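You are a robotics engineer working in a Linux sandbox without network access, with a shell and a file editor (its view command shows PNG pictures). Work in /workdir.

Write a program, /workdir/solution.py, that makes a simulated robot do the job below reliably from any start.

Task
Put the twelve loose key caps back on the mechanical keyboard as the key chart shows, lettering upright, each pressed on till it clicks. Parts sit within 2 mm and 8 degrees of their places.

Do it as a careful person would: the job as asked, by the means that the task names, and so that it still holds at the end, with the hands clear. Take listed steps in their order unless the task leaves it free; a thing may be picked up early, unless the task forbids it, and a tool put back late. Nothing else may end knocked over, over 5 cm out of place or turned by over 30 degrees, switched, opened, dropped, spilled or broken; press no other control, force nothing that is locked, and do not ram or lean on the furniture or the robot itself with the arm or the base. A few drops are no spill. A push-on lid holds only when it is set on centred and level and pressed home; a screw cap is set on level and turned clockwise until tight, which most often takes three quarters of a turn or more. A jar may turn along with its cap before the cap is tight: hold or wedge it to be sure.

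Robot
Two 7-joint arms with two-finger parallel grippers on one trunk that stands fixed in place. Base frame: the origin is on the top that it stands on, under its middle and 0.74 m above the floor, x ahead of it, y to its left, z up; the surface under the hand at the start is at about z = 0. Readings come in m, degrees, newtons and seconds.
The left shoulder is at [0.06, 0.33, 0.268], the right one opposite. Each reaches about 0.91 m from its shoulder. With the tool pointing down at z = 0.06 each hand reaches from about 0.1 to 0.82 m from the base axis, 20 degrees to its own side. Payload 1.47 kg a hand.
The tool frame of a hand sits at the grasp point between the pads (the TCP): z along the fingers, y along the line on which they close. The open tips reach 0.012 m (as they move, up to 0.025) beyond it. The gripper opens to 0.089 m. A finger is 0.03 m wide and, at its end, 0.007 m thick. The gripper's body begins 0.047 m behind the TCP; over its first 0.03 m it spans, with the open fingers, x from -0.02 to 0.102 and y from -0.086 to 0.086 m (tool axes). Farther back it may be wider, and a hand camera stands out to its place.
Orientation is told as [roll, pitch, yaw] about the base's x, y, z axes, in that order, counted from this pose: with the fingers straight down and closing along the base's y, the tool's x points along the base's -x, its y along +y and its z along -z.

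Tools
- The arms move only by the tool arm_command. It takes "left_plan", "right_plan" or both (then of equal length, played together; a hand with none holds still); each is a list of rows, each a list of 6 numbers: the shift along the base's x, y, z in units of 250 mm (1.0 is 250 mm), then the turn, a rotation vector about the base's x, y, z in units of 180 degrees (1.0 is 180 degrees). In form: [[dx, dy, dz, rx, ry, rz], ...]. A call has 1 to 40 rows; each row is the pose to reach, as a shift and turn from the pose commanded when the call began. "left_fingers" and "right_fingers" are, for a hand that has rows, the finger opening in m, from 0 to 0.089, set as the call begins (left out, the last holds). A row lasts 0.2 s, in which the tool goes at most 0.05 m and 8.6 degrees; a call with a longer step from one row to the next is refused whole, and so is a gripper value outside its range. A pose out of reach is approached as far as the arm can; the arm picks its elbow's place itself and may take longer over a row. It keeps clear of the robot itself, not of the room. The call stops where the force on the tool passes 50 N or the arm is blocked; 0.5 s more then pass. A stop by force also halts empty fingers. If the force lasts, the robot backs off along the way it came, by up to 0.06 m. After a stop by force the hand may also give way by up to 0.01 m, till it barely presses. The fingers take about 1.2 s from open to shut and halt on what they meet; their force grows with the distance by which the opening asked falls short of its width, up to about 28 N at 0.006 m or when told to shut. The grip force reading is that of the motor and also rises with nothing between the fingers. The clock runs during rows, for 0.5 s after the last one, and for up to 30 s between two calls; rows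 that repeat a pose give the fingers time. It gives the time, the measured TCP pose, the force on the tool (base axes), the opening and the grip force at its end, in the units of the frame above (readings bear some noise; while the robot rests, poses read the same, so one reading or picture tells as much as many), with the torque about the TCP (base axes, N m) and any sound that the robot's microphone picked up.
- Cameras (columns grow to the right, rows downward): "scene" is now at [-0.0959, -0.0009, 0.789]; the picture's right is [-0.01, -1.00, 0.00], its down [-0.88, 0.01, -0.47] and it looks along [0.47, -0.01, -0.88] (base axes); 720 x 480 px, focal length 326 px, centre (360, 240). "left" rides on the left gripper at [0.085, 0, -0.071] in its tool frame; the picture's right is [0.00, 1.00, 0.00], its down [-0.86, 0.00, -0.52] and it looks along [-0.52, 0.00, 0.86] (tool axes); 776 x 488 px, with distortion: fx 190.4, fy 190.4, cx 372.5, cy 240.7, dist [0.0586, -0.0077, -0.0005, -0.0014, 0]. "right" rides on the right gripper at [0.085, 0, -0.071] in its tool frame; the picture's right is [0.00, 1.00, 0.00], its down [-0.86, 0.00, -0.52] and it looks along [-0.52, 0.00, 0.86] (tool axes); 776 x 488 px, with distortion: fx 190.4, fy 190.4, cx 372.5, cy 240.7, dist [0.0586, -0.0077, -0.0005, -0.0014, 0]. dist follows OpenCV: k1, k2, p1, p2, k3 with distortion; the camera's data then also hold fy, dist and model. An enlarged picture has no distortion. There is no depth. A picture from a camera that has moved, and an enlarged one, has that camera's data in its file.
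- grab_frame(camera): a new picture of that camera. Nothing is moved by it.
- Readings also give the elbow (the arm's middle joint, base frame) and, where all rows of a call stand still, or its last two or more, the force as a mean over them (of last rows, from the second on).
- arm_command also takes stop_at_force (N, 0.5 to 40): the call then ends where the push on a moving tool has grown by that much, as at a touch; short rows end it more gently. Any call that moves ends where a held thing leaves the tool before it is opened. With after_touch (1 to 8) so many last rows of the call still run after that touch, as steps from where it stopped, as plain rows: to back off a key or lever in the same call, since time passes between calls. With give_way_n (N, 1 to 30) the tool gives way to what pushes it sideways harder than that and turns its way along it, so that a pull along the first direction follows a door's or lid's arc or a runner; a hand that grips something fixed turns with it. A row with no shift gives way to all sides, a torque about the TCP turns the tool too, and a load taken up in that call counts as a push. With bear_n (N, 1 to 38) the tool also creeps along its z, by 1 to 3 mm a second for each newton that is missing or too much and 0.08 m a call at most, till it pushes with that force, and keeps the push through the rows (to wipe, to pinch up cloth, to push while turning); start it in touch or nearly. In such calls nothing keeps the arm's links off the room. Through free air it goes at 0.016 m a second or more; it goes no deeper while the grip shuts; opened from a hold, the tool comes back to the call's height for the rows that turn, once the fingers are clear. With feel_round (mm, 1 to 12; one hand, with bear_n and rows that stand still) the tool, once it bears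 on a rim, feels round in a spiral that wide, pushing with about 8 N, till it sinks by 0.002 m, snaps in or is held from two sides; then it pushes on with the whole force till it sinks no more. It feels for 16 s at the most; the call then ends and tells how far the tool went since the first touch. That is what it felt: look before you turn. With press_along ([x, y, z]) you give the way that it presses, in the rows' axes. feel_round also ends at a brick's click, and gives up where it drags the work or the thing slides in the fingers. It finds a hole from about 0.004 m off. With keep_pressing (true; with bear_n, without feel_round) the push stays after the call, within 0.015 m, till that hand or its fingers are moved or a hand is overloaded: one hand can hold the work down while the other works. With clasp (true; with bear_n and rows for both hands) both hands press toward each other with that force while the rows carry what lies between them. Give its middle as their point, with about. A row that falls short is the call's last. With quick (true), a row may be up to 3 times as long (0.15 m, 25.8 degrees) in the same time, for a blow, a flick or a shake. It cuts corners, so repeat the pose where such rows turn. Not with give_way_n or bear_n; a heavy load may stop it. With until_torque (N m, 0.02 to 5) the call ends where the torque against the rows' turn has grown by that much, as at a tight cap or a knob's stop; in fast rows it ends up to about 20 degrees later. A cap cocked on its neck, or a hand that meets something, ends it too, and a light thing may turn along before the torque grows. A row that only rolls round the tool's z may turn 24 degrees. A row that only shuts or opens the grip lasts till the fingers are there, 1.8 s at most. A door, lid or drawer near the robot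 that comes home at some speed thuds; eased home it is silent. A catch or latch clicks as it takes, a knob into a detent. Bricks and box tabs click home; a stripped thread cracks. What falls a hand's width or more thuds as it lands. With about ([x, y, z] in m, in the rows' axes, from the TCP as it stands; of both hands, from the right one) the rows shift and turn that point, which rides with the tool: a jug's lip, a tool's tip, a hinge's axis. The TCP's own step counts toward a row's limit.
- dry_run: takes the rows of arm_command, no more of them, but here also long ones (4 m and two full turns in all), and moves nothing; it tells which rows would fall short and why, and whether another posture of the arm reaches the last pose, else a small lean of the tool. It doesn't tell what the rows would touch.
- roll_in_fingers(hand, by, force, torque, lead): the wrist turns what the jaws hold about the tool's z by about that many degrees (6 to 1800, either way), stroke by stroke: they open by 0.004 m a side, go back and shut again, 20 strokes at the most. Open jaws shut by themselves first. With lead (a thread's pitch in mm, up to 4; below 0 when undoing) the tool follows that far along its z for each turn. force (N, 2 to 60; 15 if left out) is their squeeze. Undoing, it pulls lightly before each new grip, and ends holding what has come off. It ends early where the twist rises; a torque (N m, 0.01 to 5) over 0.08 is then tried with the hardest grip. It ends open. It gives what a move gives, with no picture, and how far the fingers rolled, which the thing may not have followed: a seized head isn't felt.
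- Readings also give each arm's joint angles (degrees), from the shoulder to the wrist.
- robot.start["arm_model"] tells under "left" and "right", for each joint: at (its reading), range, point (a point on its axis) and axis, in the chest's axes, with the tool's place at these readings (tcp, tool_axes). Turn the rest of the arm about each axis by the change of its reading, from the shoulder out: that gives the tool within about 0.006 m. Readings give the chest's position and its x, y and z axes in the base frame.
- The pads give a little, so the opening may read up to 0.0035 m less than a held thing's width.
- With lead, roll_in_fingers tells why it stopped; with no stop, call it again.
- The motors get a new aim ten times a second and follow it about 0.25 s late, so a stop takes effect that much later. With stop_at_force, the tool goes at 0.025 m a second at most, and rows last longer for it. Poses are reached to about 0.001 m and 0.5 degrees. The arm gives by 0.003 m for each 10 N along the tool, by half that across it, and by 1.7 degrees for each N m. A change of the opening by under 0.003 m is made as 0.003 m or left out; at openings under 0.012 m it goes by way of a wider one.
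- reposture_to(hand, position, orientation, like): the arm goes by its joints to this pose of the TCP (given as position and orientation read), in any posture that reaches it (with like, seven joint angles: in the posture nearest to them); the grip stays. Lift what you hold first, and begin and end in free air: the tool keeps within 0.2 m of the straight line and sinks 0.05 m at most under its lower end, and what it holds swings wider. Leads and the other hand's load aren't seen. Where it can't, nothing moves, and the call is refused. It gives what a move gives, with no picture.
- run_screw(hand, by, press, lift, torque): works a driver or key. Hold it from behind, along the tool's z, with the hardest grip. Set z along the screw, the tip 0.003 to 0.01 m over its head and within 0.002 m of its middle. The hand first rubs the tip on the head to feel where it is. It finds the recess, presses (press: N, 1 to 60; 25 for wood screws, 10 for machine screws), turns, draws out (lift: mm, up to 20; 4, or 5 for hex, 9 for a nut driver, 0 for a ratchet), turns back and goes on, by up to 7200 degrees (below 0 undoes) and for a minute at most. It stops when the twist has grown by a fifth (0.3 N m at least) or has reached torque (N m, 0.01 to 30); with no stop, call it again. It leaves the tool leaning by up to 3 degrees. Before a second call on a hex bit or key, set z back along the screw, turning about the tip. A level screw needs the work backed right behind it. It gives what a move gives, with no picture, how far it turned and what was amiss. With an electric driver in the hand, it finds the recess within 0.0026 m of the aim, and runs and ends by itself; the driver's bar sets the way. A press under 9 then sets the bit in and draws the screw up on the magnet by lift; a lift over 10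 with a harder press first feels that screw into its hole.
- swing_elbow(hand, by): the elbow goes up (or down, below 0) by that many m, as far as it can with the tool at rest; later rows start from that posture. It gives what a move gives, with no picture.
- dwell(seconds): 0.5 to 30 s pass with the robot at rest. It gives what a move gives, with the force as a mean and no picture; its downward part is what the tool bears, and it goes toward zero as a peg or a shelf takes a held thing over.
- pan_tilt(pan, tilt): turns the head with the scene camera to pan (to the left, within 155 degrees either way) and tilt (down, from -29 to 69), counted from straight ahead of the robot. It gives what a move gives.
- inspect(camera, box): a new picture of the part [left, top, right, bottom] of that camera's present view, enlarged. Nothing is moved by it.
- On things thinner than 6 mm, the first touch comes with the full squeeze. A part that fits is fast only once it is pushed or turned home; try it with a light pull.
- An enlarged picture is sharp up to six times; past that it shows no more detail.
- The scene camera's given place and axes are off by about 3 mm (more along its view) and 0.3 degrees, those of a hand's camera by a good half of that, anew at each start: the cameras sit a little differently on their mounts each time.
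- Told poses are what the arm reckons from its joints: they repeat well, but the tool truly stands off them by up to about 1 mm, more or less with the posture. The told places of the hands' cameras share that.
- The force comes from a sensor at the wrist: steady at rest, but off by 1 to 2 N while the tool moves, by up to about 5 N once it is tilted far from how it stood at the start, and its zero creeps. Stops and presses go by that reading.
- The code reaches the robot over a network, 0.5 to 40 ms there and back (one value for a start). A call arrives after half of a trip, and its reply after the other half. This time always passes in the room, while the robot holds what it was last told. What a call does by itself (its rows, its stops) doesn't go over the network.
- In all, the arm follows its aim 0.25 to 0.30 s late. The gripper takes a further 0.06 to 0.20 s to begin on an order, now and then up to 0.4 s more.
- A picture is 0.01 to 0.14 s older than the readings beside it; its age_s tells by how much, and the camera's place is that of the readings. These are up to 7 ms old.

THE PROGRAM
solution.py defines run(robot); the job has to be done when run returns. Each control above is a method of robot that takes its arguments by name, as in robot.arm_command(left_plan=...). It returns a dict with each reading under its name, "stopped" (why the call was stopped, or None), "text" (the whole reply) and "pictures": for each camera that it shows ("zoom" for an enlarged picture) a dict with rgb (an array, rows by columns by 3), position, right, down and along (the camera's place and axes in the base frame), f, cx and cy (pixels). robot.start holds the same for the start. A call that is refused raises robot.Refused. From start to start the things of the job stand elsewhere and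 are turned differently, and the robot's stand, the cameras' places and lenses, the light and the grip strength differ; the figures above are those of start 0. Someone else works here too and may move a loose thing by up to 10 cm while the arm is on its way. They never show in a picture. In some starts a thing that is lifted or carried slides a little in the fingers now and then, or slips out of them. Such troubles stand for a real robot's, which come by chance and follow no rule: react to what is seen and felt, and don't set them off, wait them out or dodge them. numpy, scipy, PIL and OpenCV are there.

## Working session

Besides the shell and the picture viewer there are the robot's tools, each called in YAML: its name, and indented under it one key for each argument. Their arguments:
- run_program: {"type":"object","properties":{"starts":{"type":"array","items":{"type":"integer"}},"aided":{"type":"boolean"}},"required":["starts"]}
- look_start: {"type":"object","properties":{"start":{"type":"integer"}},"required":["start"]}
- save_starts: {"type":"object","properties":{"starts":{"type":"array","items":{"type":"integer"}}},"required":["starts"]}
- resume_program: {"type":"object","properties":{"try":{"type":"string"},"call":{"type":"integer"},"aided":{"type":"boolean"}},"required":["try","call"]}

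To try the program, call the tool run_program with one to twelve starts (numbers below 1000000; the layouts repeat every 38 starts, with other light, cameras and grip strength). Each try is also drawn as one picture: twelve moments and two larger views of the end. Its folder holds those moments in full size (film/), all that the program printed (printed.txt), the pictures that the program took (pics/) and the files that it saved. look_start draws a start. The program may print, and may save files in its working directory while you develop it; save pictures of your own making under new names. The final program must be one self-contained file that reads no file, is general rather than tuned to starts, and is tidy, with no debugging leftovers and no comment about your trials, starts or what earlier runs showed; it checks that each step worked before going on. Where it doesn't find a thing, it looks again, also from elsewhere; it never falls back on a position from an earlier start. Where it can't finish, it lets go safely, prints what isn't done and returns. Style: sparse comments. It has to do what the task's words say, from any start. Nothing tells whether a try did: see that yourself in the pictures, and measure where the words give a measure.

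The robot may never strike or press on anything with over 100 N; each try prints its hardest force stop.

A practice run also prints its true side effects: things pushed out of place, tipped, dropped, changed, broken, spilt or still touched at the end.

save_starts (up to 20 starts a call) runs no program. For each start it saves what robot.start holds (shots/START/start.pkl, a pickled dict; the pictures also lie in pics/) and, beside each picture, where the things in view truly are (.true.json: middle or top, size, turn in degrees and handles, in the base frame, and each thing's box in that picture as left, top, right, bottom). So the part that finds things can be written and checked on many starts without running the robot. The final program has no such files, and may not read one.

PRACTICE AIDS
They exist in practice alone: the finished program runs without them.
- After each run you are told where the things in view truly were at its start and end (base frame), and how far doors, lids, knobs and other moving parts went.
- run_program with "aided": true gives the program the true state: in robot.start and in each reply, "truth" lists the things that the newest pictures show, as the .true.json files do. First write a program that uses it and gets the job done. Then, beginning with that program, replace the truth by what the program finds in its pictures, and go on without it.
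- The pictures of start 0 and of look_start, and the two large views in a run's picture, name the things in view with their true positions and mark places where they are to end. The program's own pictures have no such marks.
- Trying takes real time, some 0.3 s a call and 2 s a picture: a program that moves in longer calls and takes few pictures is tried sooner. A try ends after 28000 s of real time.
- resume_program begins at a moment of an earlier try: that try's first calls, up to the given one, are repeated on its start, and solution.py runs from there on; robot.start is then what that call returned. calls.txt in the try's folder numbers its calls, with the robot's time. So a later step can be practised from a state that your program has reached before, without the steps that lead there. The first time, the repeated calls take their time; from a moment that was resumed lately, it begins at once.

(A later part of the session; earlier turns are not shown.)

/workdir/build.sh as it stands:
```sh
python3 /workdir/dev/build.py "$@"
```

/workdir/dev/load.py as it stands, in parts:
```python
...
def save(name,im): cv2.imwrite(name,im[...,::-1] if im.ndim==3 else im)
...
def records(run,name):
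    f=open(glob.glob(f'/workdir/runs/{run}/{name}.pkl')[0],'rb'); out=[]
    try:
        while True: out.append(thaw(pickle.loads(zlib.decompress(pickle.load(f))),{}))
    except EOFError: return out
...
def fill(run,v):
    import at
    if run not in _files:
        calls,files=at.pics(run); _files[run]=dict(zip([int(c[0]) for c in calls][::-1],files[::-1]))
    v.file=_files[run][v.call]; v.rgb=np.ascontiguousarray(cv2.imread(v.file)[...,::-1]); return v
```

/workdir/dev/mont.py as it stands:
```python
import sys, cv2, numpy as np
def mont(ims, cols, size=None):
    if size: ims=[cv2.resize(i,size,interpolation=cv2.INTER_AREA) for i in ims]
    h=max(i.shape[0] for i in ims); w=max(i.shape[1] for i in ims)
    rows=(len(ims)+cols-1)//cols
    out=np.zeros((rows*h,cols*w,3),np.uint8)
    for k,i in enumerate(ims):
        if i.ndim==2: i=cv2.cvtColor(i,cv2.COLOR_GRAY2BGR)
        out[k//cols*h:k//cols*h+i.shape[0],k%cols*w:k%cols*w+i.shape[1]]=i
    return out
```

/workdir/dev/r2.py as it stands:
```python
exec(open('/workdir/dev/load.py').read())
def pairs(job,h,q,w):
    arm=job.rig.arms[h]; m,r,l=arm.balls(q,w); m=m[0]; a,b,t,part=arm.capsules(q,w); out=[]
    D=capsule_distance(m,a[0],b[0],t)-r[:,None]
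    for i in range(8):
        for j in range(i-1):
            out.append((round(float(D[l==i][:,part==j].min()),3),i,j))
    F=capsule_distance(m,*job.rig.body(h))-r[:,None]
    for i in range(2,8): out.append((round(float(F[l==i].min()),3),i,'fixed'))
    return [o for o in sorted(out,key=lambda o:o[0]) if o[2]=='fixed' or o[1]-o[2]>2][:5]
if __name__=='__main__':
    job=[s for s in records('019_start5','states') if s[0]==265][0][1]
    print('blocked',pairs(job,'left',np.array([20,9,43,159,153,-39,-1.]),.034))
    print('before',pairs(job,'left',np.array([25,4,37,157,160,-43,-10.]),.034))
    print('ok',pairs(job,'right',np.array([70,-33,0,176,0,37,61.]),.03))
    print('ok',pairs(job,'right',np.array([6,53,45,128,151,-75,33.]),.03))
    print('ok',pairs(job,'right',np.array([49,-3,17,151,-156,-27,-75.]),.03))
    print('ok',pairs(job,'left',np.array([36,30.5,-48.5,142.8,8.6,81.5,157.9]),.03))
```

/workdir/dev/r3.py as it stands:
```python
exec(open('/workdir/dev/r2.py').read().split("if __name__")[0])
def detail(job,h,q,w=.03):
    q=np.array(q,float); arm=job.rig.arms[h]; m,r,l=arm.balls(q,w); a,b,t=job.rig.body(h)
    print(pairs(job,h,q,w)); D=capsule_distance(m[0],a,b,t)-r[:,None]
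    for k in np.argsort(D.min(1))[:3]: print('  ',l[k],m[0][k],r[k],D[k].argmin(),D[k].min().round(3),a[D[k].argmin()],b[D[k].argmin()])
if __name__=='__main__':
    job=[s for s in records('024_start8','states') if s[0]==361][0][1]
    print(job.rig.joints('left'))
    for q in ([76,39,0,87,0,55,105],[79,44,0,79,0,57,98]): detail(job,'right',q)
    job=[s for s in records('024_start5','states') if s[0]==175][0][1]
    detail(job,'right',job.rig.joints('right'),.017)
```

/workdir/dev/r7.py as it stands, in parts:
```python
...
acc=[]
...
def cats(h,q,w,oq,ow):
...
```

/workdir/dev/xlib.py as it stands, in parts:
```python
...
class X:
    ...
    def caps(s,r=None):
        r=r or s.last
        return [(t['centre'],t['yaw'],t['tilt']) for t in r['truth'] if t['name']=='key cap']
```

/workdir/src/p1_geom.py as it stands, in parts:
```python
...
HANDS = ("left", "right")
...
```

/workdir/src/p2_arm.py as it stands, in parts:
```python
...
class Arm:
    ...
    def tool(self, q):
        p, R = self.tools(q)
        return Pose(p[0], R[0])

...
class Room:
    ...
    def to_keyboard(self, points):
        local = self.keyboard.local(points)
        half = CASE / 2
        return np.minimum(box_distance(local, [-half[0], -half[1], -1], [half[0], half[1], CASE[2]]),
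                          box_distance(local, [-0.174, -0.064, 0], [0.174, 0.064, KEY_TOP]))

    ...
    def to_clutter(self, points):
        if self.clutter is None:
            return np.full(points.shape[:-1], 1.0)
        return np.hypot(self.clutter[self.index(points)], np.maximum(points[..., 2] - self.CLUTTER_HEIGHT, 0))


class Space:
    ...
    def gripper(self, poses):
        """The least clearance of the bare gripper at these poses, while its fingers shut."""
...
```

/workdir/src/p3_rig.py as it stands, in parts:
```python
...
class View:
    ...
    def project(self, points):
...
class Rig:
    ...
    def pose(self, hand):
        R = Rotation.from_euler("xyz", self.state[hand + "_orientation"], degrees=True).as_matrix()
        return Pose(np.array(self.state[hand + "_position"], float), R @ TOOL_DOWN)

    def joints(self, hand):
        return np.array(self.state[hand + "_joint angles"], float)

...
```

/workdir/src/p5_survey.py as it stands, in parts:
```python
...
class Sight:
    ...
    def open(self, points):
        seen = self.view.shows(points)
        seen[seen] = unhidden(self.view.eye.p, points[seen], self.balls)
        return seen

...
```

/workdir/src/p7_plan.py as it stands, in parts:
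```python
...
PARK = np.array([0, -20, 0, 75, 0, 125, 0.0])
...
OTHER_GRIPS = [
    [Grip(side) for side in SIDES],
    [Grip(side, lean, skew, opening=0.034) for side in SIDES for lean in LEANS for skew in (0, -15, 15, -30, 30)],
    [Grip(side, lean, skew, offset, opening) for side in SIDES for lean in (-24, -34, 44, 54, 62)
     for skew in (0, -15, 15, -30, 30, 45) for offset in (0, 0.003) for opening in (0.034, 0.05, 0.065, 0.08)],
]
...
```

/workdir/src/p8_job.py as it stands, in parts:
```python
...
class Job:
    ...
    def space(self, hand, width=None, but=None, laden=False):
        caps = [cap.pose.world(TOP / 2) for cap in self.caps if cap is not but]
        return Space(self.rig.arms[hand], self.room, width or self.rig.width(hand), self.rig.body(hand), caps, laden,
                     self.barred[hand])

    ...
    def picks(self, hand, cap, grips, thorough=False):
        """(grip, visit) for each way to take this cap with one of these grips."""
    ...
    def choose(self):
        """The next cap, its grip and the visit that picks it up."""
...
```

View /tmp/a.png

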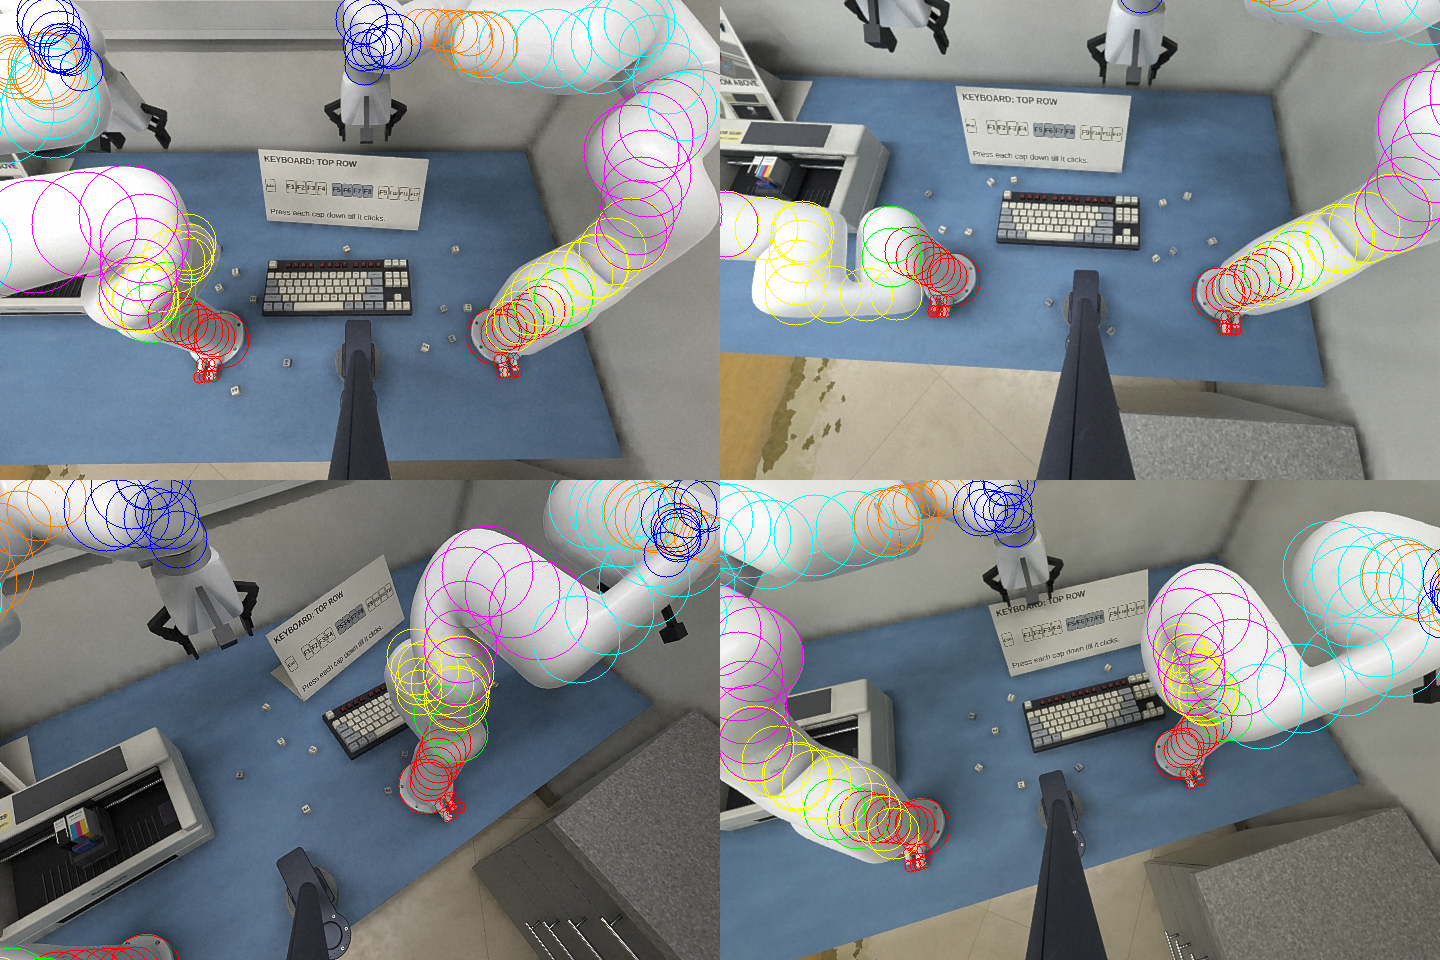

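```bash
cd /workdir; cat > dev/r8.py <<'E'
__name__='x'; exec(open('/workdir/dev/r7.py').read())
R=[('left',[27,-43,30,154,-145,-69,104],[29,-40,35,155,-145,-65,111]),('right',[46,-1,36,109,-6,60,-106],[48,0,40,111,-7,55,-114]),('right',[42,6,40,123,-42,39,-104],[36,9,51,126,-46,34,-111]),
('right',[32,0,49,116,-11,45,-142],[26,2,61,119,-11,39,-153]),('right',[26,-3,67,93,17,86,9],[32,-2,64,93,10,82,4]),('right',[58,14,21,112,-9,52,-138],[64,16,19,115,-9,47,-149]),('right',[46,37,56,86,130,-56,40],[48,37,57,86,132,-58,41]),('right',[43,21,44,98,-46,96,-42],[47,25,48,100,-50,94,-45]),('right',[44,23,77,91,-29,88,-91],[46,24,73,93,-32,83,-90])]
for h,a,b in R:
    c=cats(h,np.array([a,b],float),.034,PARK,.03); c.pop('fore-own2')
    print(h,[(k,(v*1000).round().astype(int).tolist()) for k,v in sorted(c.items(),key=lambda kv:kv[1][1])[:2]])
C=[cats(h,q[None],w,*o) for _,_,h,q0,q,w,o in acc]
for k in C[0]:
    v=np.array([c[k][0] for c in C]); i=np.argsort(v)[:5]
    if v.min()<.06: print(k,(v[i]*1000).round().astype(int),[acc[j][:2] for j in i[:2]])
E
python3 dev/r8.py
```

```text
872
left [('grip-own2', [7, 0]), ('grip-own1', [39, 39])]
right [('grip-other2', [23, -21]), ('grip-other1', [67, 25])]
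right [('grip-other2', [26, -13]), ('wrist-other2', [46, 18])]
right [('grip-other2', [19, -39]), ('grip-other1', [43, 10])]
right [('grip-other3', [23, 13]), ('grip-other2', [36, 29])]
right [('grip-other2', [33, -1]), ('wrist-other2', [60, 16])]
right [('grip-other2', [16, -8]), ('wrist-other2', [28, 24])]
right [('wrist-other2', [55, -18]), ('grip-other2', [73, 23])]
right [('grip-other2', [21, -3]), ('wrist-mast', [43, 53])]
grip-mastfoot [26 27 27 28 30] [('033_start5', '34'), ('028_start8', '361')]
grip-mast [25 25 26 29 29] [('033_start5', '90'), ('028_start5', '459')]
grip-masthead [ 23  25  59 106 189] [('028_start8', '347'), ('028_start8', '346')]
wrist-mastfoot [ 25  94 109 109 115] [('028_start5', '460'), ('025_start33', '67')]
wrist-mast [13 13 15 15 15] [('033_start5', '193'), ('033_start5', '90')]
wrist-masthead [59 74 83 85 91] [('028_start8', '348'), ('033_start5', '139')]
fore-mast [35 40 42 49 53] [('033_start5', '169'), ('033_start5', '168')]
grip-other0 [16 19 25 29 29] [('033_start5', '179'), ('033_start5', '178')]
grip-other1 [21 22 22 24 25] [('032_start5', '48'), ('033_start5', '261')]
grip-other2 [-6  3  5  6  8] [('032_start5', '82'), ('033_start5', '135')]
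grip-other3 [23 52 77 78 86] [('028_start5', '576'), ('028_start5', '575')]
grip-other4 [ 35  56  72  93 103] [('033_start5', '277'), ('033_start5', '276')]
grip-other5+ [36 38 59 70 72] [('033_start5', '137'), ('033_start5', '138')]
wrist-other0 [43 49 56 60 62] [('028_start8', '414'), ('024_start8', '316')]
wrist-other1 [28 35 35 37 41] [('028_start8', '414'), ('024_start8', '316')]
wrist-other2 [11 12 15 17 19] [('032_start5', '82'), ('028_start8', '562')]
wrist-other3 [53 67 73 76 78] [('033_start5', '135'), ('033_start5', '134')]
wrist-other5+ [13 15 16 17 18] [('033_start5', '261'), ('033_start5', '251')]
fore-other5+ [14 30 33 34 38] [('033_start5', '277'), ('033_start5', '276')]
grip-own0 [42 42 45 45 50] [('024_start8', '295'), ('025_start33', '54')]
grip-own1 [39 47 52 54 55] [('028_start5', '515'), ('028_start5', '514')]
grip-own2 [ 7 17 39 46 47] [('028_start5', '515'), ('028_start5', '514')]
wrist-own1 [49 50 51 51 59] [('024_start34', '410'), ('024_start34', '412')]
wrist-own2 [42 46 49 51 55] [('027_start16', '451'), ('025_start33', '86')]
fore-own2 [-86 -86 -86 -86 -86] [('024_start34', '6'), ('024_start34', '8')]
```

```bash
cd /workdir; sh build.sh
```

```text
1702 lines
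```

run_program:
  starts: [5,0,12,25,27,32,35]

```text
start 5: the program ran to its end; ended at 629 s after 576 calls; force stops 0; side effects: none; picture: runs/034_start5/film.png
truly, at the start (base frame, m): key cap middle [0.168, 0.29, 0.006], turned 165.0 degrees; key cap middle [0.263, -0.256, 0.006], turned -90.0 degrees; key cap middle [0.02, -0.227, 0.006], turned 100.0 degrees; key cap middle [0.031, -0.087, 0.006], turned -98.0 degrees; key cap middle [0.403, 0.301, 0.006], turned 43.0 degrees; key cap middle [0.322, -0.04, 0.006], turned -109.0 degrees; key cap middle [-0.009, 0.245, 0.006], turned 7.0 degrees; key cap middle [0.04, 0.255, 0.006], turned 96.0 degrees; key cap middle [0.329, 0.157, 0.006], turned 169.0 degrees; key cap middle [0.143, -0.282, 0.006], turned -145.0 degrees; key cap middle [0.28, -0.115, 0.006], turned -141.0 degrees; key chart middle [0.44, 0.042, 0.089], turned -88.0 degrees; mechanical keyboard middle [0.18, 0.05, 0.018], turned -90.0 degrees; colour ink cartridge middle [0.221, 0.749, 0.11], turned -90.0 degrees; inkjet printer middle [0.24, 0.76, 0.063], turned -90.0 degrees
truly, at the end (base frame, m): key cap middle [0.234, 0.176, 0.03], turned -90.0 degrees; key cap middle [0.234, 0.157, 0.03], turned -90.0 degrees; key cap middle [0.234, 0.138, 0.03], turned -90.0 degrees; key cap middle [0.234, 0.119, 0.03], turned -90.0 degrees; key cap middle [0.234, 0.091, 0.03], turned -90.0 degrees; key cap middle [0.234, 0.072, 0.03], turned -90.0 degrees; key cap middle [0.234, 0.052, 0.03], turned -90.0 degrees; key cap middle [0.235, 0.033, 0.03], turned -90.0 degrees; key cap middle [0.235, 0.005, 0.03], turned -90.0 degrees; key cap middle [0.235, -0.014, 0.03], turned -90.0 degrees; key cap middle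 [0.235, -0.033, 0.03], turned -89.0 degrees; key cap middle [0.235, -0.052, 0.03], turned -90.0 degrees
seated 12 missing [] troubles 0

start 0: the program ran to its end; ended at 796 s after 758 calls; force stops 0; side effects: none; picture: runs/034_start0/film.png
truly, at the start (base frame, m): key cap middle [0.181, 0.348, 0.006], turned -142.0 degrees; key cap middle [0.151, 0.257, 0.006], turned -92.0 degrees; key cap middle [0.126, -0.268, 0.006], turned 178.0 degrees; key cap middle [0.033, -0.155, 0.006], turned -111.0 degrees; key cap middle [0.052, -0.219, 0.006], turned 22.0 degrees; key cap middle [0.29, 0.37, 0.006], turned 106.0 degrees; key cap middle [0.124, -0.208, 0.006], turned 115.0 degrees; key cap middle [0.002, 0.161, 0.006], turned -6.0 degrees; key cap middle [-0.054, 0.267, 0.006], turned -69.0 degrees; key cap middle [0.224, 0.314, 0.006], turned 15.0 degrees; key cap middle [0.284, -0.261, 0.006], turned 7.0 degrees; key cap middle [0.287, 0.03, 0.006], turned -62.0 degrees; key chart middle [0.432, 0.037, 0.089], turned -95.0 degrees; mechanical keyboard middle [0.18, 0.05, 0.018], turned -90.0 degrees; colour ink cartridge middle [0.221, 0.749, 0.11], turned -90.0 degrees; black ink cartridge middle [0.221, 0.776, 0.11], turned -90.0 degrees
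truly, at the end (base frame, m): key cap middle [0.235, 0.177, 0.03], turned -90.0 degrees; key cap middle [0.151, 0.257, 0.006], turned -92.0 degrees; key cap middle [0.235, 0.139, 0.03], turned -90.0 degrees; key cap middle [0.235, 0.119, 0.03], turned -90.0 degrees; key cap middle [0.235, 0.091, 0.03], turned -90.0 degrees; key cap middle [0.235, 0.072, 0.03], turned -90.0 degrees; key cap middle [0.235, 0.053, 0.03], turned -90.0 degrees; key cap middle [0.235, 0.034, 0.03], turned -90.0 degrees; key cap middle [0.235, 0.005, 0.03], turned -90.0 degrees; key cap middle [0.235, -0.014, 0.03], turned -90.0 degrees; key cap middle [0.235, -0.033, 0.03], turned -90.0 degrees; key cap middle [0.235, -0.052, 0.03], turned -90.0 degrees
TROUBLE the right arm finds no way
TROUBLE caps are missing
TROUBLE caps are missing
TROUBLE caps are missing
TROUBLE caps are missing
TROUBLE caps are missing
TROUBLE caps are missing
TROUBLE caps are missing
TROUBLE caps are missing
seated 11 missing [2] troubles 9

start 12: the program ran to its end; ended at 590 s after 550 calls; force stops 0; side effects: none; picture: runs/034_start12/film.png
truly, at the start (base frame, m): key cap middle [0.355, 0.291, 0.006], turned 114.0 degrees; key cap middle [0.309, 0.185, 0.006], turned -86.0 degrees; key cap middle [0.17, -0.303, 0.006], turned -2.0 degrees; key cap middle [0.105, -0.255, 0.006], turned 58.0 degrees; key cap middle [0.43, 0.188, 0.006], turned 123.0 degrees; key cap middle [0.231, -0.302, 0.006], turned -135.0 degrees; key cap middle [0.113, -0.092, 0.006], turned -161.0 degrees; key cap middle [-0.032, 0.274, 0.006], turned -86.0 degrees; key cap middle [0.288, 0.235, 0.006], turned -146.0 degrees; key cap middle [0.313, -0.364, 0.006], turned -25.0 degrees; key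 cap middle [0.281, -0.308, 0.006], turned 147.0 degrees; key chart middle [0.475, -0.125, 0.089], turned -96.0 degrees; mechanical keyboard middle [0.23, -0.05, 0.018], turned -90.0 degrees
truly, at the end (base frame, m): key cap middle [0.285, 0.076, 0.03], turned -90.0 degrees; key cap middle [0.285, 0.057, 0.03], turned -90.0 degrees; key cap middle [0.285, 0.038, 0.03], turned -90.0 degrees; key cap middle [0.285, 0.019, 0.03], turned -90.0 degrees; key cap middle [0.285, -0.01, 0.03], turned -90.0 degrees; key cap middle [0.285, -0.029, 0.03], turned -90.0 degrees; key cap middle [0.285, -0.048, 0.03], turned -90.0 degrees; key cap middle [0.285, -0.067, 0.03], turned -90.0 degrees; key cap middle [0.285, -0.095, 0.03], turned -90.0 degrees; key cap middle [0.285, -0.114, 0.03], turned -90.0 degrees; key cap middle [0.285, -0.133, 0.03], turned -90.0 degrees; key cap middle [0.285, -0.152, 0.03], turned -90.0 degrees
TROUBLE caps are missing
seated 12 missing [] troubles 1

start 25: the program ran to its end; ended at 607 s after 578 calls; force stops 0; side effects: none; picture: runs/034_start25/film.png
truly, at the start (base frame, m): key cap middle [0.186, 0.372, 0.006], turned -158.0 degrees; key cap middle [0.152, 0.313, 0.006], turned -17.0 degrees; key cap middle [0.103, -0.189, 0.006], turned -33.0 degrees; key cap middle [0.256, -0.261, 0.006], turned -92.0 degrees; key cap middle [0.12, -0.093, 0.006], turned 54.0 degrees; key cap middle [0.297, 0.284, 0.006], turned 80.0 degrees; key cap middle [0.245, -0.17, 0.006], turned -30.0 degrees; key cap middle [0.12, 0.065, 0.006], turned 120.0 degrees; key cap middle [0.232, 0.28, 0.006], turned 100.0 degrees; key cap middle [0.359, 0.294, 0.006], turned 77.0 degrees; key cap middle [0.415, -0.313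, 0.006], turned -42.0 degrees; key cap middle [0.35, 0.041, 0.006], turned -88.0 degrees; key chart middle [0.468, 0.132, 0.089], turned -88.0 degrees; mechanical keyboard middle [0.23, 0.05, 0.018], turned -90.0 degrees
truly, at the end (base frame, m): key cap middle [0.284, 0.177, 0.03], turned -90.0 degrees; key cap middle [0.284, 0.158, 0.03], turned -90.0 degrees; key cap middle [0.284, 0.138, 0.03], turned -90.0 degrees; key cap middle [0.284, 0.119, 0.03], turned -90.0 degrees; key cap middle [0.285, 0.091, 0.03], turned -90.0 degrees; key cap middle [0.285, 0.072, 0.03], turned -90.0 degrees; key cap middle [0.285, 0.053, 0.03], turned -90.0 degrees; key cap middle [0.285, 0.034, 0.03], turned -90.0 degrees; key cap middle [0.285, 0.005, 0.03], turned -90.0 degrees; key cap middle [0.285, -0.014, 0.03], turned -90.0 degrees; key cap middle [0.285, -0.033, 0.03], turned -90.0 degrees; key cap middle [0.285, -0.052, 0.03], turned -90.0 degrees
TROUBLE the left arm finds no way
seated 12 missing [] troubles 1

start 27: the program ran to its end; ended at 616 s after 598 calls; force stops 0; side effects: none; picture: runs/034_start27/film.png
truly, at the start (base frame, m): key cap middle [0.222, 0.144, 0.006], turned -48.0 degrees; key cap middle [0.126, -0.083, 0.006], turned -34.0 degrees; key cap middle [0.275, -0.539, 0.006], turned -109.0 degrees; key cap middle [0.136, -0.525, 0.006], turned 41.0 degrees; key cap middle [0.092, -0.44, 0.006], turned 164.0 degrees; key cap middle [0.354, -0.035, 0.006], turned 93.0 degrees; key cap middle [0.267, -0.474, 0.006], turned -97.0 degrees; key cap middle [0.062, -0.242, 0.006], turned -117.0 degrees; key cap middle [0.355, -0.246, 0.006], turned 24.0 degrees; key cap middle [0.472, -0.539, 0.006], turned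 -55.0 degrees; key cap middle [0.333, -0.325, 0.006], turned -63.0 degrees; key chart middle [0.486, -0.159, 0.089], turned -93.0 degrees; mechanical keyboard middle [0.23, -0.25, 0.018], turned -90.0 degrees
truly, at the end (base frame, m): key cap middle [0.285, -0.125, 0.03], turned -90.0 degrees; key cap middle [0.285, -0.144, 0.03], turned -90.0 degrees; key cap middle [0.285, -0.163, 0.03], turned -90.0 degrees; key cap middle [0.285, -0.182, 0.03], turned -90.0 degrees; key cap middle [0.285, -0.21, 0.03], turned -89.0 degrees; key cap middle [0.285, -0.229, 0.03], turned -90.0 degrees; key cap middle [0.284, -0.248, 0.03], turned -90.0 degrees; key cap middle [0.284, -0.268, 0.03], turned -90.0 degrees; key cap middle [0.284, -0.296, 0.03], turned -90.0 degrees; key cap middle [0.284, -0.315, 0.03], turned -90.0 degrees; key cap middle [0.284, -0.334, 0.03], turned -90.0 degrees; key cap middle [0.284, -0.353, 0.03], turned -90.0 degrees
TROUBLE F9 is not between the fingers
seated 12 missing [] troubles 1

start 32: the program ran to its end; ended at 621 s after 571 calls; force stops 0; side effects: none; picture: runs/034_start32/film.png
truly, at the start (base frame, m): key cap middle [0.235, 0.286, 0.006], turned 137.0 degrees; key cap middle [0.302, 0.235, 0.006], turned 76.0 degrees; key cap middle [0.244, -0.336, 0.006], turned -102.0 degrees; key cap middle [0.187, -0.278, 0.006], turned -153.0 degrees; key cap middle [0.047, -0.206, 0.006], turned -171.0 degrees; key cap middle [0.376, 0.304, 0.006], turned -9.0 degrees; key cap middle [0.193, -0.238, 0.006], turned -7.0 degrees; key cap middle [0.068, 0.039, 0.006], turned -42.0 degrees; key cap middle [0.178, 0.309, 0.006], turned 81.0 degrees; key cap middle [0.253, 0.232, 0.006], turned 150.0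 degrees; key cap middle [0.244, -0.225, 0.006], turned 142.0 degrees; key cap middle [0.344, 0.001, 0.006], turned 19.0 degrees; key chart middle [0.478, -0.05, 0.089], turned -82.0 degrees; mechanical keyboard middle [0.23, 0.0, 0.018], turned -90.0 degrees
truly, at the end (base frame, m): key cap middle [0.285, 0.127, 0.03], turned -90.0 degrees; key cap middle [0.285, 0.108, 0.03], turned -90.0 degrees; key cap middle [0.285, 0.089, 0.03], turned -90.0 degrees; key cap middle [0.285, 0.07, 0.03], turned -90.0 degrees; key cap middle [0.285, 0.041, 0.03], turned -89.0 degrees; key cap middle [0.285, 0.022, 0.03], turned -90.0 degrees; key cap middle [0.285, 0.003, 0.03], turned -90.0 degrees; key cap middle [0.285, -0.016, 0.03], turned -90.0 degrees; key cap middle [0.285, -0.044, 0.03], turned -90.0 degrees; key cap middle [0.285, -0.064, 0.03], turned -89.0 degrees; key cap middle [0.285, -0.083, 0.03], turned -90.0 degrees; key cap middle [0.285, -0.102, 0.03], turned -90.0 degrees
seated 12 missing [] troubles 0

start 35: the program ran to its end; ended at 635 s after 602 calls; force stops 0; side effects: none; picture: runs/034_start35/film.png
truly, at the start (base frame, m): key cap middle [0.392, -0.112, 0.006], turned 32.0 degrees; key cap middle [0.125, -0.107, 0.006], turned 33.0 degrees; key cap middle [0.145, -0.718, 0.006], turned 55.0 degrees; key cap middle [0.22, -0.701, 0.006], turned 97.0 degrees; key cap middle [0.041, -0.404, 0.006], turned -14.0 degrees; key cap middle [0.388, -0.059, 0.006], turned 39.0 degrees; key cap middle [0.164, -0.471, 0.006], turned -168.0 degrees; key cap middle [0.088, -0.236, 0.006], turned -104.0 degrees; key cap middle [0.251, -0.071, 0.006], turned 147.0 degrees; key cap middle [0.382, -0.336, 0.006], turned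 -151.0 degrees; key cap middle [0.251, -0.591, 0.006], turned -25.0 degrees; key cap middle [0.422, -0.475, 0.006], turned 3.0 degrees; key chart middle [0.556, -0.298, 0.089], turned -84.0 degrees; mechanical keyboard middle [0.28, -0.3, 0.018], turned -90.0 degrees
truly, at the end (base frame, m): key cap middle [0.335, -0.174, 0.03], turned -90.0 degrees; key cap middle [0.335, -0.193, 0.03], turned -90.0 degrees; key cap middle [0.335, -0.212, 0.03], turned -90.0 degrees; key cap middle [0.335, -0.231, 0.03], turned -90.0 degrees; key cap middle [0.335, -0.26, 0.03], turned -90.0 degrees; key cap middle [0.335, -0.279, 0.03], turned -91.0 degrees; key cap middle [0.335, -0.298, 0.03], turned -90.0 degrees; key cap middle [0.335, -0.317, 0.03], turned -90.0 degrees; key cap middle [0.335, -0.345, 0.03], turned -90.0 degrees; key cap middle [0.335, -0.365, 0.03], turned -90.0 degrees; key cap middle [0.335, -0.384, 0.03], turned -90.0 degrees; key cap middle [0.335, -0.403, 0.03], turned -90.0 degrees
TROUBLE F4 is not between the fingers
seated 12 missing [] troubles 1
```

```bash
cd /workdir; for s in 0 25; do echo == $s; grep -B7 -A3 "finds no way" runs/034_start$s/notes.txt | cut -c1-190; done; for s in 27 35; do echo == $s; grep -B7 -A8 "not between" runs/034_start$s/notes.txt | cut -c1-190; done; grep -h survey runs/034_start0/notes.txt | sed -n '1,3p;$p'| cut -c1-250; grep -h survey runs/034_start12/notes.txt | cut -c1-250;  grep -h survey runs/028_start30/notes.txt | cut -c1-250
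```

```text
== 0
F8 [0.0047 0.1625 0.    ] -6 Grip(side=0, lean=0, skew=0, offset=0, opening=0.03, flips=False) right [ 67.  21.  30. 122. -16.  41. -67.] 61
  travel left 1 2 off 0.4 t 505.9
  SPLIT @ 469 2 right [66.0, 18.0, 33.0, 124.0, -15.0, 41.0, -66.0] [67.0, 20.0, 31.0, 123.0, -15.0, 41.0, -66.0]
  SPLIT @ 470 2 right [66.0, 20.0, 32.0, 123.0, -16.0, 41.0, -66.0] [67.0, 21.0, 30.0, 122.0, -16.0, 41.0, -67.0]
  SPLIT @ 470 1 right [66.0, 20.0, 32.0, 123.0, -16.0, 41.0, -66.0] [67.0, 20.0, 31.0, 122.0, -16.0, 41.0, -66.0]
  SPLIT @ 471 1 right [66.0, 20.0, 32.0, 122.0, -16.0, 41.0, -66.0] [67.0, 21.0, 30.0, 122.0, -16.0, 41.0, -67.0]
  SPLIT @ 471 0 right [66.0, 20.0, 32.0, 122.0, -16.0, 41.0, -66.0] [66.0, 21.0, 31.0, 122.0, -16.0, 41.0, -66.0]
TROUBLE the right arm finds no way
@ 471 t 515.1 back off
  travel right 3 4 off 0.7 t 524.4
survey 0.7281 [0.1779 0.0497 0.    ] -89.6678 0.9665 [(1, 1.0), (2, 1.0), (8, 1.0)]
== 25
  travel right 1 2 off 0.4 t 382.9
  SPLIT @ 366 2 left [46.0, 3.0, -3.0, 95.0, 8.0, 84.0, 65.0] [79.0, 14.0, -17.0, 105.0, 13.0, 64.0, 98.0]
  SPLIT @ 367 2 left [80.0, 14.0, -17.0, 105.0, 13.0, 64.0, 98.0] [113.0, 26.0, -30.0, 114.0, 18.0, 44.0, 130.0]
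  SPLIT @ 367 1 left [80.0, 14.0, -17.0, 105.0, 13.0, 64.0, 98.0] [97.0, 20.0, -23.0, 110.0, 16.0, 54.0, 114.0]
  SPLIT @ 368 1 left [94.0, 20.0, -21.0, 109.0, 14.0, 54.0, 115.0] [113.0, 26.0, -30.0, 114.0, 18.0, 44.0, 130.0]
  SPLIT @ 368 0 left [94.0, 20.0, -21.0, 109.0, 14.0, 54.0, 115.0] [104.0, 23.0, -25.0, 112.0, 16.0, 49.0, 122.0]
  SPLIT @ 369 0 left [102.0, 23.0, -23.0, 112.0, 15.0, 49.0, 123.0] [113.0, 26.0, -30.0, 114.0, 18.0, 44.0, 130.0]
TROUBLE the left arm finds no way
@ 369 t 388.6 back off
  travel left 1 2 off 0.2 t 395.5
survey 0.7221 [0.2266 0.0479 0.    ] -89.9545 0.971 [(0, 0.0), (0, 0.0), (0, 0.0), (1, 0.99), (2, 0.99), (3, 0.97)]
== 27
  on slot 4 0.986 [-0.  -0.2  0. ] 0.2
@ 453 t 456.8
F9 [ 0.0754 -0.0032  0.    ] -25 Grip(side=180, lean=-34, skew=15, offset=0, opening=0.034, flips=False) right [ 11.  -0.  54. 150.  45.  50.  38.] 93
  travel right 2 2 off 7.1 t 462.2
  examine 9 0.970 0.119 [2.4 1.6 0. ] -0.0
  gripped 0.0168 27.6 [ 0.2  0.1 -0.4]
  in hand 9 0.779 p [ 8.3 -0.4 31.5] r 2.6 w 0.0168
TROUBLE F9 is not between the fingers
@ 466 t 469.6 back off
  travel right 1 2 off 0.6 t 478.5
survey 0.7188 [ 0.2247 -0.2516  0.    ] -89.9464 0.9656 [(0, 0.0), (0, 0.0), (5, 1.0), (9, 1.01)]
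@ 478 t 478.5
F9 [ 0.073  -0.0024  0.    ] -12 Grip(side=0, lean=62, skew=0, offset=0, opening=0.034, flips=False) left [  34.   35.   22.  120.   28.   78. -153.] 32
  travel left 1 2 off 0.8 t 487.8
  examine 9 0.989 0.125 [3.8 1.6 0. ] -0.4
  gripped 0.0172 27.8 [ 0.3  0.1 -0.2]
== 35
  on slot 3 0.989 [ 0.6 -0.7  0. ] 0.2
@ 529 t 560.1
F4 [ 0.218  -0.7012  0.    ] 97 Grip(side=0, lean=0, skew=30, offset=0, opening=0.034, flips=False) right [-14.   6. -53. 142.   8.  35. -21.] 40
  travel right 1 1 off 5.7 t 565.5
  examine 4 0.990 0.100 [ 1.4 -0.2  0. ] -0.0
  gripped 0.0217 27.5 [-0.5 -0.2  0. ]
  in hand 4 0.988 p [-0.1  0.3 30.5] r 29.4 w 0.0217
TROUBLE F4 is not between the fingers
@ 542 t 574.6 back off
  travel right 1 2 off 0.4 t 583.2
survey 0.7059 [ 0.2805 -0.3025  0.    ] -89.9956 0.9533 [(0, 0.0), (0, 0.0), (0, 0.0), (0, 0.0), (0, 0.0), (4, 1.01)]
@ 555 t 583.2
F4 [ 0.2167 -0.7026  0.    ] 112 Grip(side=0, lean=0, skew=15, offset=0, opening=0.034, flips=False) right [-41.   4. -26. 142.   3.  34. -17.] 38
  travel right 1 2 off 7.5 t 592.1
  examine 4 0.990 0.100 [ 1.1 -0.8  0. ] 0.3
  gripped 0.0164 27.8 [-0.7 -0.5 -0.3]
survey 0.8299 [0.1779 0.0502 0.    ] -89.7875 0.966 [(1, 1.0), (2, 1.0), (3, 1.0), (4, 1.0), (5, 1.0), (6, 0.98), (7, 1.0), (8, 1.0), (9, 1.01), (10, 0.99), (11, 0.95), (12, 0.95)]
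survey 0.7281 [0.1779 0.0497 0.    ] -89.6678 0.9665 [(1, 1.0), (2, 1.0), (8, 1.0)]
survey 0.7251 [0.1779 0.0496 0.    ] -89.6311 0.9679 [(2, 1.0)]
survey 0.7251 [0.1778 0.0495 0.    ] -89.631 0.9679 [(2, 1.0)]
survey 0.8424 [ 0.2272 -0.0519  0.    ] -89.9206 0.9688 [(0, 0.0), (0, 0.0), (1, 0.99), (2, 0.98), (4, 0.98), (5, 0.98), (6, 0.99), (7, 0.99), (8, 0.98), (9, 0.99), (10, 0.97), (11, 0.96), (12, 0.97)]
survey 0.7302 [ 0.2261 -0.0519  0.    ] -89.8391 0.9635 [(0, 0.0), (3, 1.0)]
survey 0.8414 [ 0.2779 -0.3986  0.    ] -89.8875 0.9621 [(0, 0.0), (0, 0.0), (0, 0.0), (0, 0.0), (0, 0.0), (0, 0.0), (1, 0.99), (2, 0.99), (3, 1.01), (4, 1.01), (5, 1.0), (6, 1.0), (7, 1.02), (8, 0.99), (9, 0.99), (10, 0.94), (11, 1.0), (12, 1.0)]
survey 0.7352 [ 0.2781 -0.4002  0.    ] -89.8695 0.9584 [(0, 0.0), (0, 0.0), (0, 0.0), (0, 0.0), (0, 0.0), (0, 0.0), (0, 0.0), (3, 1.01)]
```

```bash
cd /workdir; grep "^F3" runs/034_start12/notes.txt runs/028_start30/notes.txt | cut -c1-170; cat > dev/r6.py <<'E'
__name__='x'; exec(open('/workdir/dev/r3.py').read())
S=records('034_start0','states'); job=S[-1][1]
print(job.rig.joints('left'))
for q in ([66.0, 20.0, 32.0, 122.0, -16.0, 41.0, -66.0],[67.0, 21.0, 30.0, 122.0, -16.0, 41.0, -67.0]): detail(job,'right',q)
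cap=job.caps[0]; print(cap.pose.p,cap.pose.yaw,job.room.to_clutter(cap.pose.p),job.failures, job.room.to_keyboard(cap.pose.p))
for level,grips in enumerate(OTHER_GRIPS):
    for h in HANDS:
        for op in {g.opening for g in grips}:
            G=[g for g in grips if g.opening==op]; sp=job.space(h,op,but=cap); c=sp.gripper([cap.pose*g.tool() for g in G])
            print(level,h,op,c.max().round(4),(c>.001).sum(),G[c.argmax()], len(job.picks(h,cap,G,level>0)))
S=records('034_start25','states'); job=[s for s in S if s[0]==369][0][1]
for q in ([102.0, 23.0, -23.0, 112.0, 15.0, 49.0, 123.0], [113.0, 26.0, -30.0, 114.0, 18.0, 44.0, 130.0]): detail(job,'left',q)
E
python3 dev/r6.py; grep -B2 "@ 366 2" runs/034_start25/notes.txt | cut -c1-200
```

```text
runs/034_start12/notes.txt:F3 [ 0.2176 -0.4734  0.    ] 170 Grip(side=0, lean=-12, skew=0, offset=0, opening=0.034, flips=False) right [ 14. -38. -57. 165. -42.  60.   7.
runs/034_start12/notes.txt:F3 [ 0.29 -0.4   0.  ] 180 Grip(side=0, lean=0, skew=0, offset=-0.0, opening=0.03, flips=False) right [  6. -33. -30. 173. -25.  39.   0.] 66
runs/028_start30/notes.txt:F3 [ 0.2384 -0.6581  0.    ] -162 Grip(side=180, lean=-34, skew=-15, offset=0, opening=0.034, flips=False) right [-27.  -0. -52. 152.  59.  40.
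runs/028_start30/notes.txt:F3 [ 0.2384 -0.6581  0.    ] -162 Grip(side=0, lean=0, skew=0, offset=-0.0, opening=0.03, flips=False) right [-29.  -2. -32. 148.  -1.  33. -78
runs/028_start30/notes.txt:F3 [ 0.2445 -0.6703  0.    ] -162 Grip(side=0, lean=0, skew=0, offset=-0.0, opening=0.03, flips=False) right [-30.   1. -32. 146.   1.  34. -80
[  0.4 -20.   -0.1  75.1  -0.3 124.9   0.1]
[(0.007, 6, 'fixed'), (0.027, 7, 'fixed'), (0.058, 5, 'fixed'), (0.06, 4, 'fixed'), (0.158, 3, 0)]
   6 [-0.0089  0.158   0.3248] 0.043 5 0.007 [0.062  0.2378 0.2603] [0.0199 0.2381 0.3759]
   6 [-0.001   0.1596  0.3198] 0.038 5 0.007 [0.062  0.2378 0.2603] [0.0199 0.2381 0.3759]
   6 [-0.0011  0.1602  0.2823] 0.038 5 0.013 [0.062  0.2378 0.2603] [0.0199 0.2381 0.3759]
[(0.003, 6, 'fixed'), (0.03, 7, 'fixed'), (0.062, 5, 'fixed'), (0.063, 4, 'fixed'), (0.158, 3, 0)]
   6 [-0.0016  0.16    0.3143] 0.043 5 0.003 [0.062  0.2378 0.2603] [0.0199 0.2381 0.3759]
   6 [0.0063 0.1615 0.3093] 0.038 5 0.004 [0.062  0.2378 0.2603] [0.0199 0.2381 0.3759]
   6 [0.0064 0.1613 0.2718] 0.038 5 0.011 [0.062  0.2378 0.2603] [0.0199 0.2381 0.3759]
[0.1513 0.2688 0.    ] 0.0 0.3050000071525574 Counter() 0.038370649184569366
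0 left 0.03 -0.0333 0 Grip(side=270, lean=0, skew=0, offset=0, opening=0.03, flips=False) 0
0 right 0.03 -0.0098 0 Grip(side=180, lean=0, skew=0, offset=0, opening=0.03, flips=False) 0
1 left 0.034 -0.0015 0 Grip(side=0, lean=62, skew=30, offset=0, opening=0.034, flips=False) 0
1 right 0.034 0.0089 29 Grip(side=0, lean=54, skew=15, offset=0, opening=0.034, flips=False) 216
2 left 0.034 0.0032 2 Grip(side=0, lean=62, skew=45, offset=0.003, opening=0.034, flips=False) 20
2 left 0.08 -0.0056 0 Grip(side=0, lean=62, skew=30, offset=0.003, opening=0.08, flips=False) 0
2 left 0.065 -0.0014 0 Grip(side=0, lean=62, skew=30, offset=0.003, opening=0.065, flips=False) 0
2 left 0.05 0.0011 1 Grip(side=0, lean=62, skew=30, offset=0.003, opening=0.05, flips=False) 10
2 right 0.034 0.0103 40 Grip(side=0, lean=54, skew=15, offset=0.003, opening=0.034, flips=False) 271
2 right 0.08 0.0044 2 Grip(side=90, lean=-24, skew=15, offset=0.003, opening=0.08, flips=False) 20
2 right 0.065 0.0054 3 Grip(side=90, lean=-24, skew=15, offset=0.003, opening=0.065, flips=False) 36
2 right 0.05 0.0054 14 Grip(side=0, lean=54, skew=15, offset=0.003, opening=0.05, flips=False) 83
[(0.014, 6, 'fixed'), (0.019, 7, 'fixed'), (0.091, 4, 'fixed'), (0.097, 5, 'fixed'), (0.129, 3, 'fixed')]
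   6 [ 0.1446 -0.1939  0.2605] 0.038 5 0.014 [ 0.0621 -0.2381  0.2605] [ 0.0202 -0.2384  0.3761]
   7 [ 0.1333 -0.1862  0.2209] 0.036 5 0.019 [ 0.0621 -0.2381  0.2605] [ 0.0202 -0.2384  0.3761]
   6 [ 0.1458 -0.1943  0.2855] 0.036 5 0.02 [ 0.0621 -0.2381  0.2605] [ 0.0202 -0.2384  0.3761]
[(-0.017, 6, 'fixed'), (0.007, 7, 'fixed'), (0.051, 4, 'fixed'), (0.057, 5, 'fixed'), (0.111, 3, 'fixed')]
   6 [ 0.0989 -0.1984  0.3204] 0.043 5 -0.017 [ 0.0621 -0.2381  0.2605] [ 0.0202 -0.2384  0.3761]
   6 [ 0.1065 -0.1955  0.2654] 0.036 5 -0.016 [ 0.0621 -0.2381  0.2605] [ 0.0202 -0.2384  0.3761]
   6 [ 0.1065 -0.1954  0.2779] 0.038 5 -0.016 [ 0.0621 -0.2381  0.2605] [ 0.0202 -0.2384  0.3761]
F3 [ 0.1032 -0.1938  0.    ] -33 Grip(side=270, lean=0, skew=0, offset=0, opening=0.03, flips=False) left [113.  26. -30. 114.  18.  44. 130.] 61
  travel right 1 2 off 0.4 t 382.9
  SPLIT @ 366 2 left [46.0, 3.0, -3.0, 95.0, 8.0, 84.0, 65.0] [79.0, 14.0, -17.0, 105.0, 13.0, 64.0, 98.0]
```

```bash
cd /workdir; cat > dev/r6.py <<'E'
exec(open('/workdir/dev/load.py').read())
S=records('034_start0','states')
for c,job in S[-4:]: print(c,[(k.number,k.pose.p.round(3),round(k.pose.yaw)) for k in job.caps], job.seated)
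job=S[-2][1]; t=time.time(); print(job.choose(),time.time()-t)
ims=[]
for run,P in (('034_start12',[0.2176,-0.4734,.006]),('028_start30',[0.2384,-0.6581,.006])):
    V=[v for v in records(run,'views') if v.focal[0]<400]; P=np.array(P)
    for v in V[-9:]:
        if v.name!='left' and v.call>9:
            fill(run,v); x,y=v.project(P).astype(int); print(run,v.name,v.call,x,y)
            im=cv2.getRectSubPix(v.rgb,(100,100),(float(x),float(y))); ims.append(cv2.resize(im,None,fx=3,fy=3))
save('/tmp/a.png',mont(ims,4))
E
python3 dev/r6.py; tail -12 runs/034_start0/notes.txt | cut -c1-200
```

```text
725 [(None, array([0.366, 0.209, 0.   ]), 0), (None, array([0.151, 0.269, 0.   ]), 0), (None, array([-0.166,  0.286,  0.   ]), 0), (None, array([0.599, 0.354, 0.   ]), 0), (None, array([0.434, 0.739, 0.   ]), 0), (None, array([0.501, 0.829, 0.   ]), 0)] {1, 3, 4, 5, 6, 7, 8, 9, 10, 11, 12}
734 [(2, array([0.155, 0.258, 0.   ]), -93)] {1, 3, 4, 5, 6, 7, 8, 9, 10, 11, 12}
745 [(None, array([0.151, 0.269, 0.   ]), 0), (None, array([0.601, 0.354, 0.   ]), 0), (None, array([0.494, 0.814, 0.   ]), 0), (None, array([0.436, 0.741, 0.   ]), 0)] {1, 3, 4, 5, 6, 7, 8, 9, 10, 11, 12}
745 [(None, array([0.151, 0.269, 0.   ]), 0), (None, array([0.601, 0.354, 0.   ]), 0), (None, array([0.494, 0.814, 0.   ]), 0), (None, array([0.436, 0.741, 0.   ]), 0)] {1, 3, 4, 5, 6, 7, 8, 9, 10, 11, 12}
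None 8.821487426757812e-06
034_start12 scene 10 562 278
034_start12 right 12 414 190
034_start12 scene 472 562 278
034_start12 right 474 413 190
028_start30 right 30 443 340
028_start30 right 110 660 406
028_start30 right 186 431 343
028_start30 right 229 591 440
028_start30 right 306 371 235
028_start30 scene 547 636 269
028_start30 right 549 471 184
028_start30 right 561 371 243
TROUBLE caps are missing
@ 725 t 762.8 back off
  travel right 2 3 off 0.5 t 773.6
survey 0.7251 [0.1778 0.0495 0.    ] -89.631 0.9679 [(2, 1.0)]
@ 734 t 773.6
F2 [0.1547 0.2585 0.    ] -93 Grip(side=180, lean=-24, skew=0, offset=0, opening=0.034, flips=False) right [  40.   30.   37.  122.  -49.   14. -152.] 110
  travel right 2 3 off 1.8 t 785.0
  examine 2 0.836 0.004 [-3.6 -2.8  0. ] 0.7
@ 745 t 785.0
TROUBLE caps are missing
@ 745 t 785.0 back off
  travel right 2 3 off 0.6 t 796.5
```

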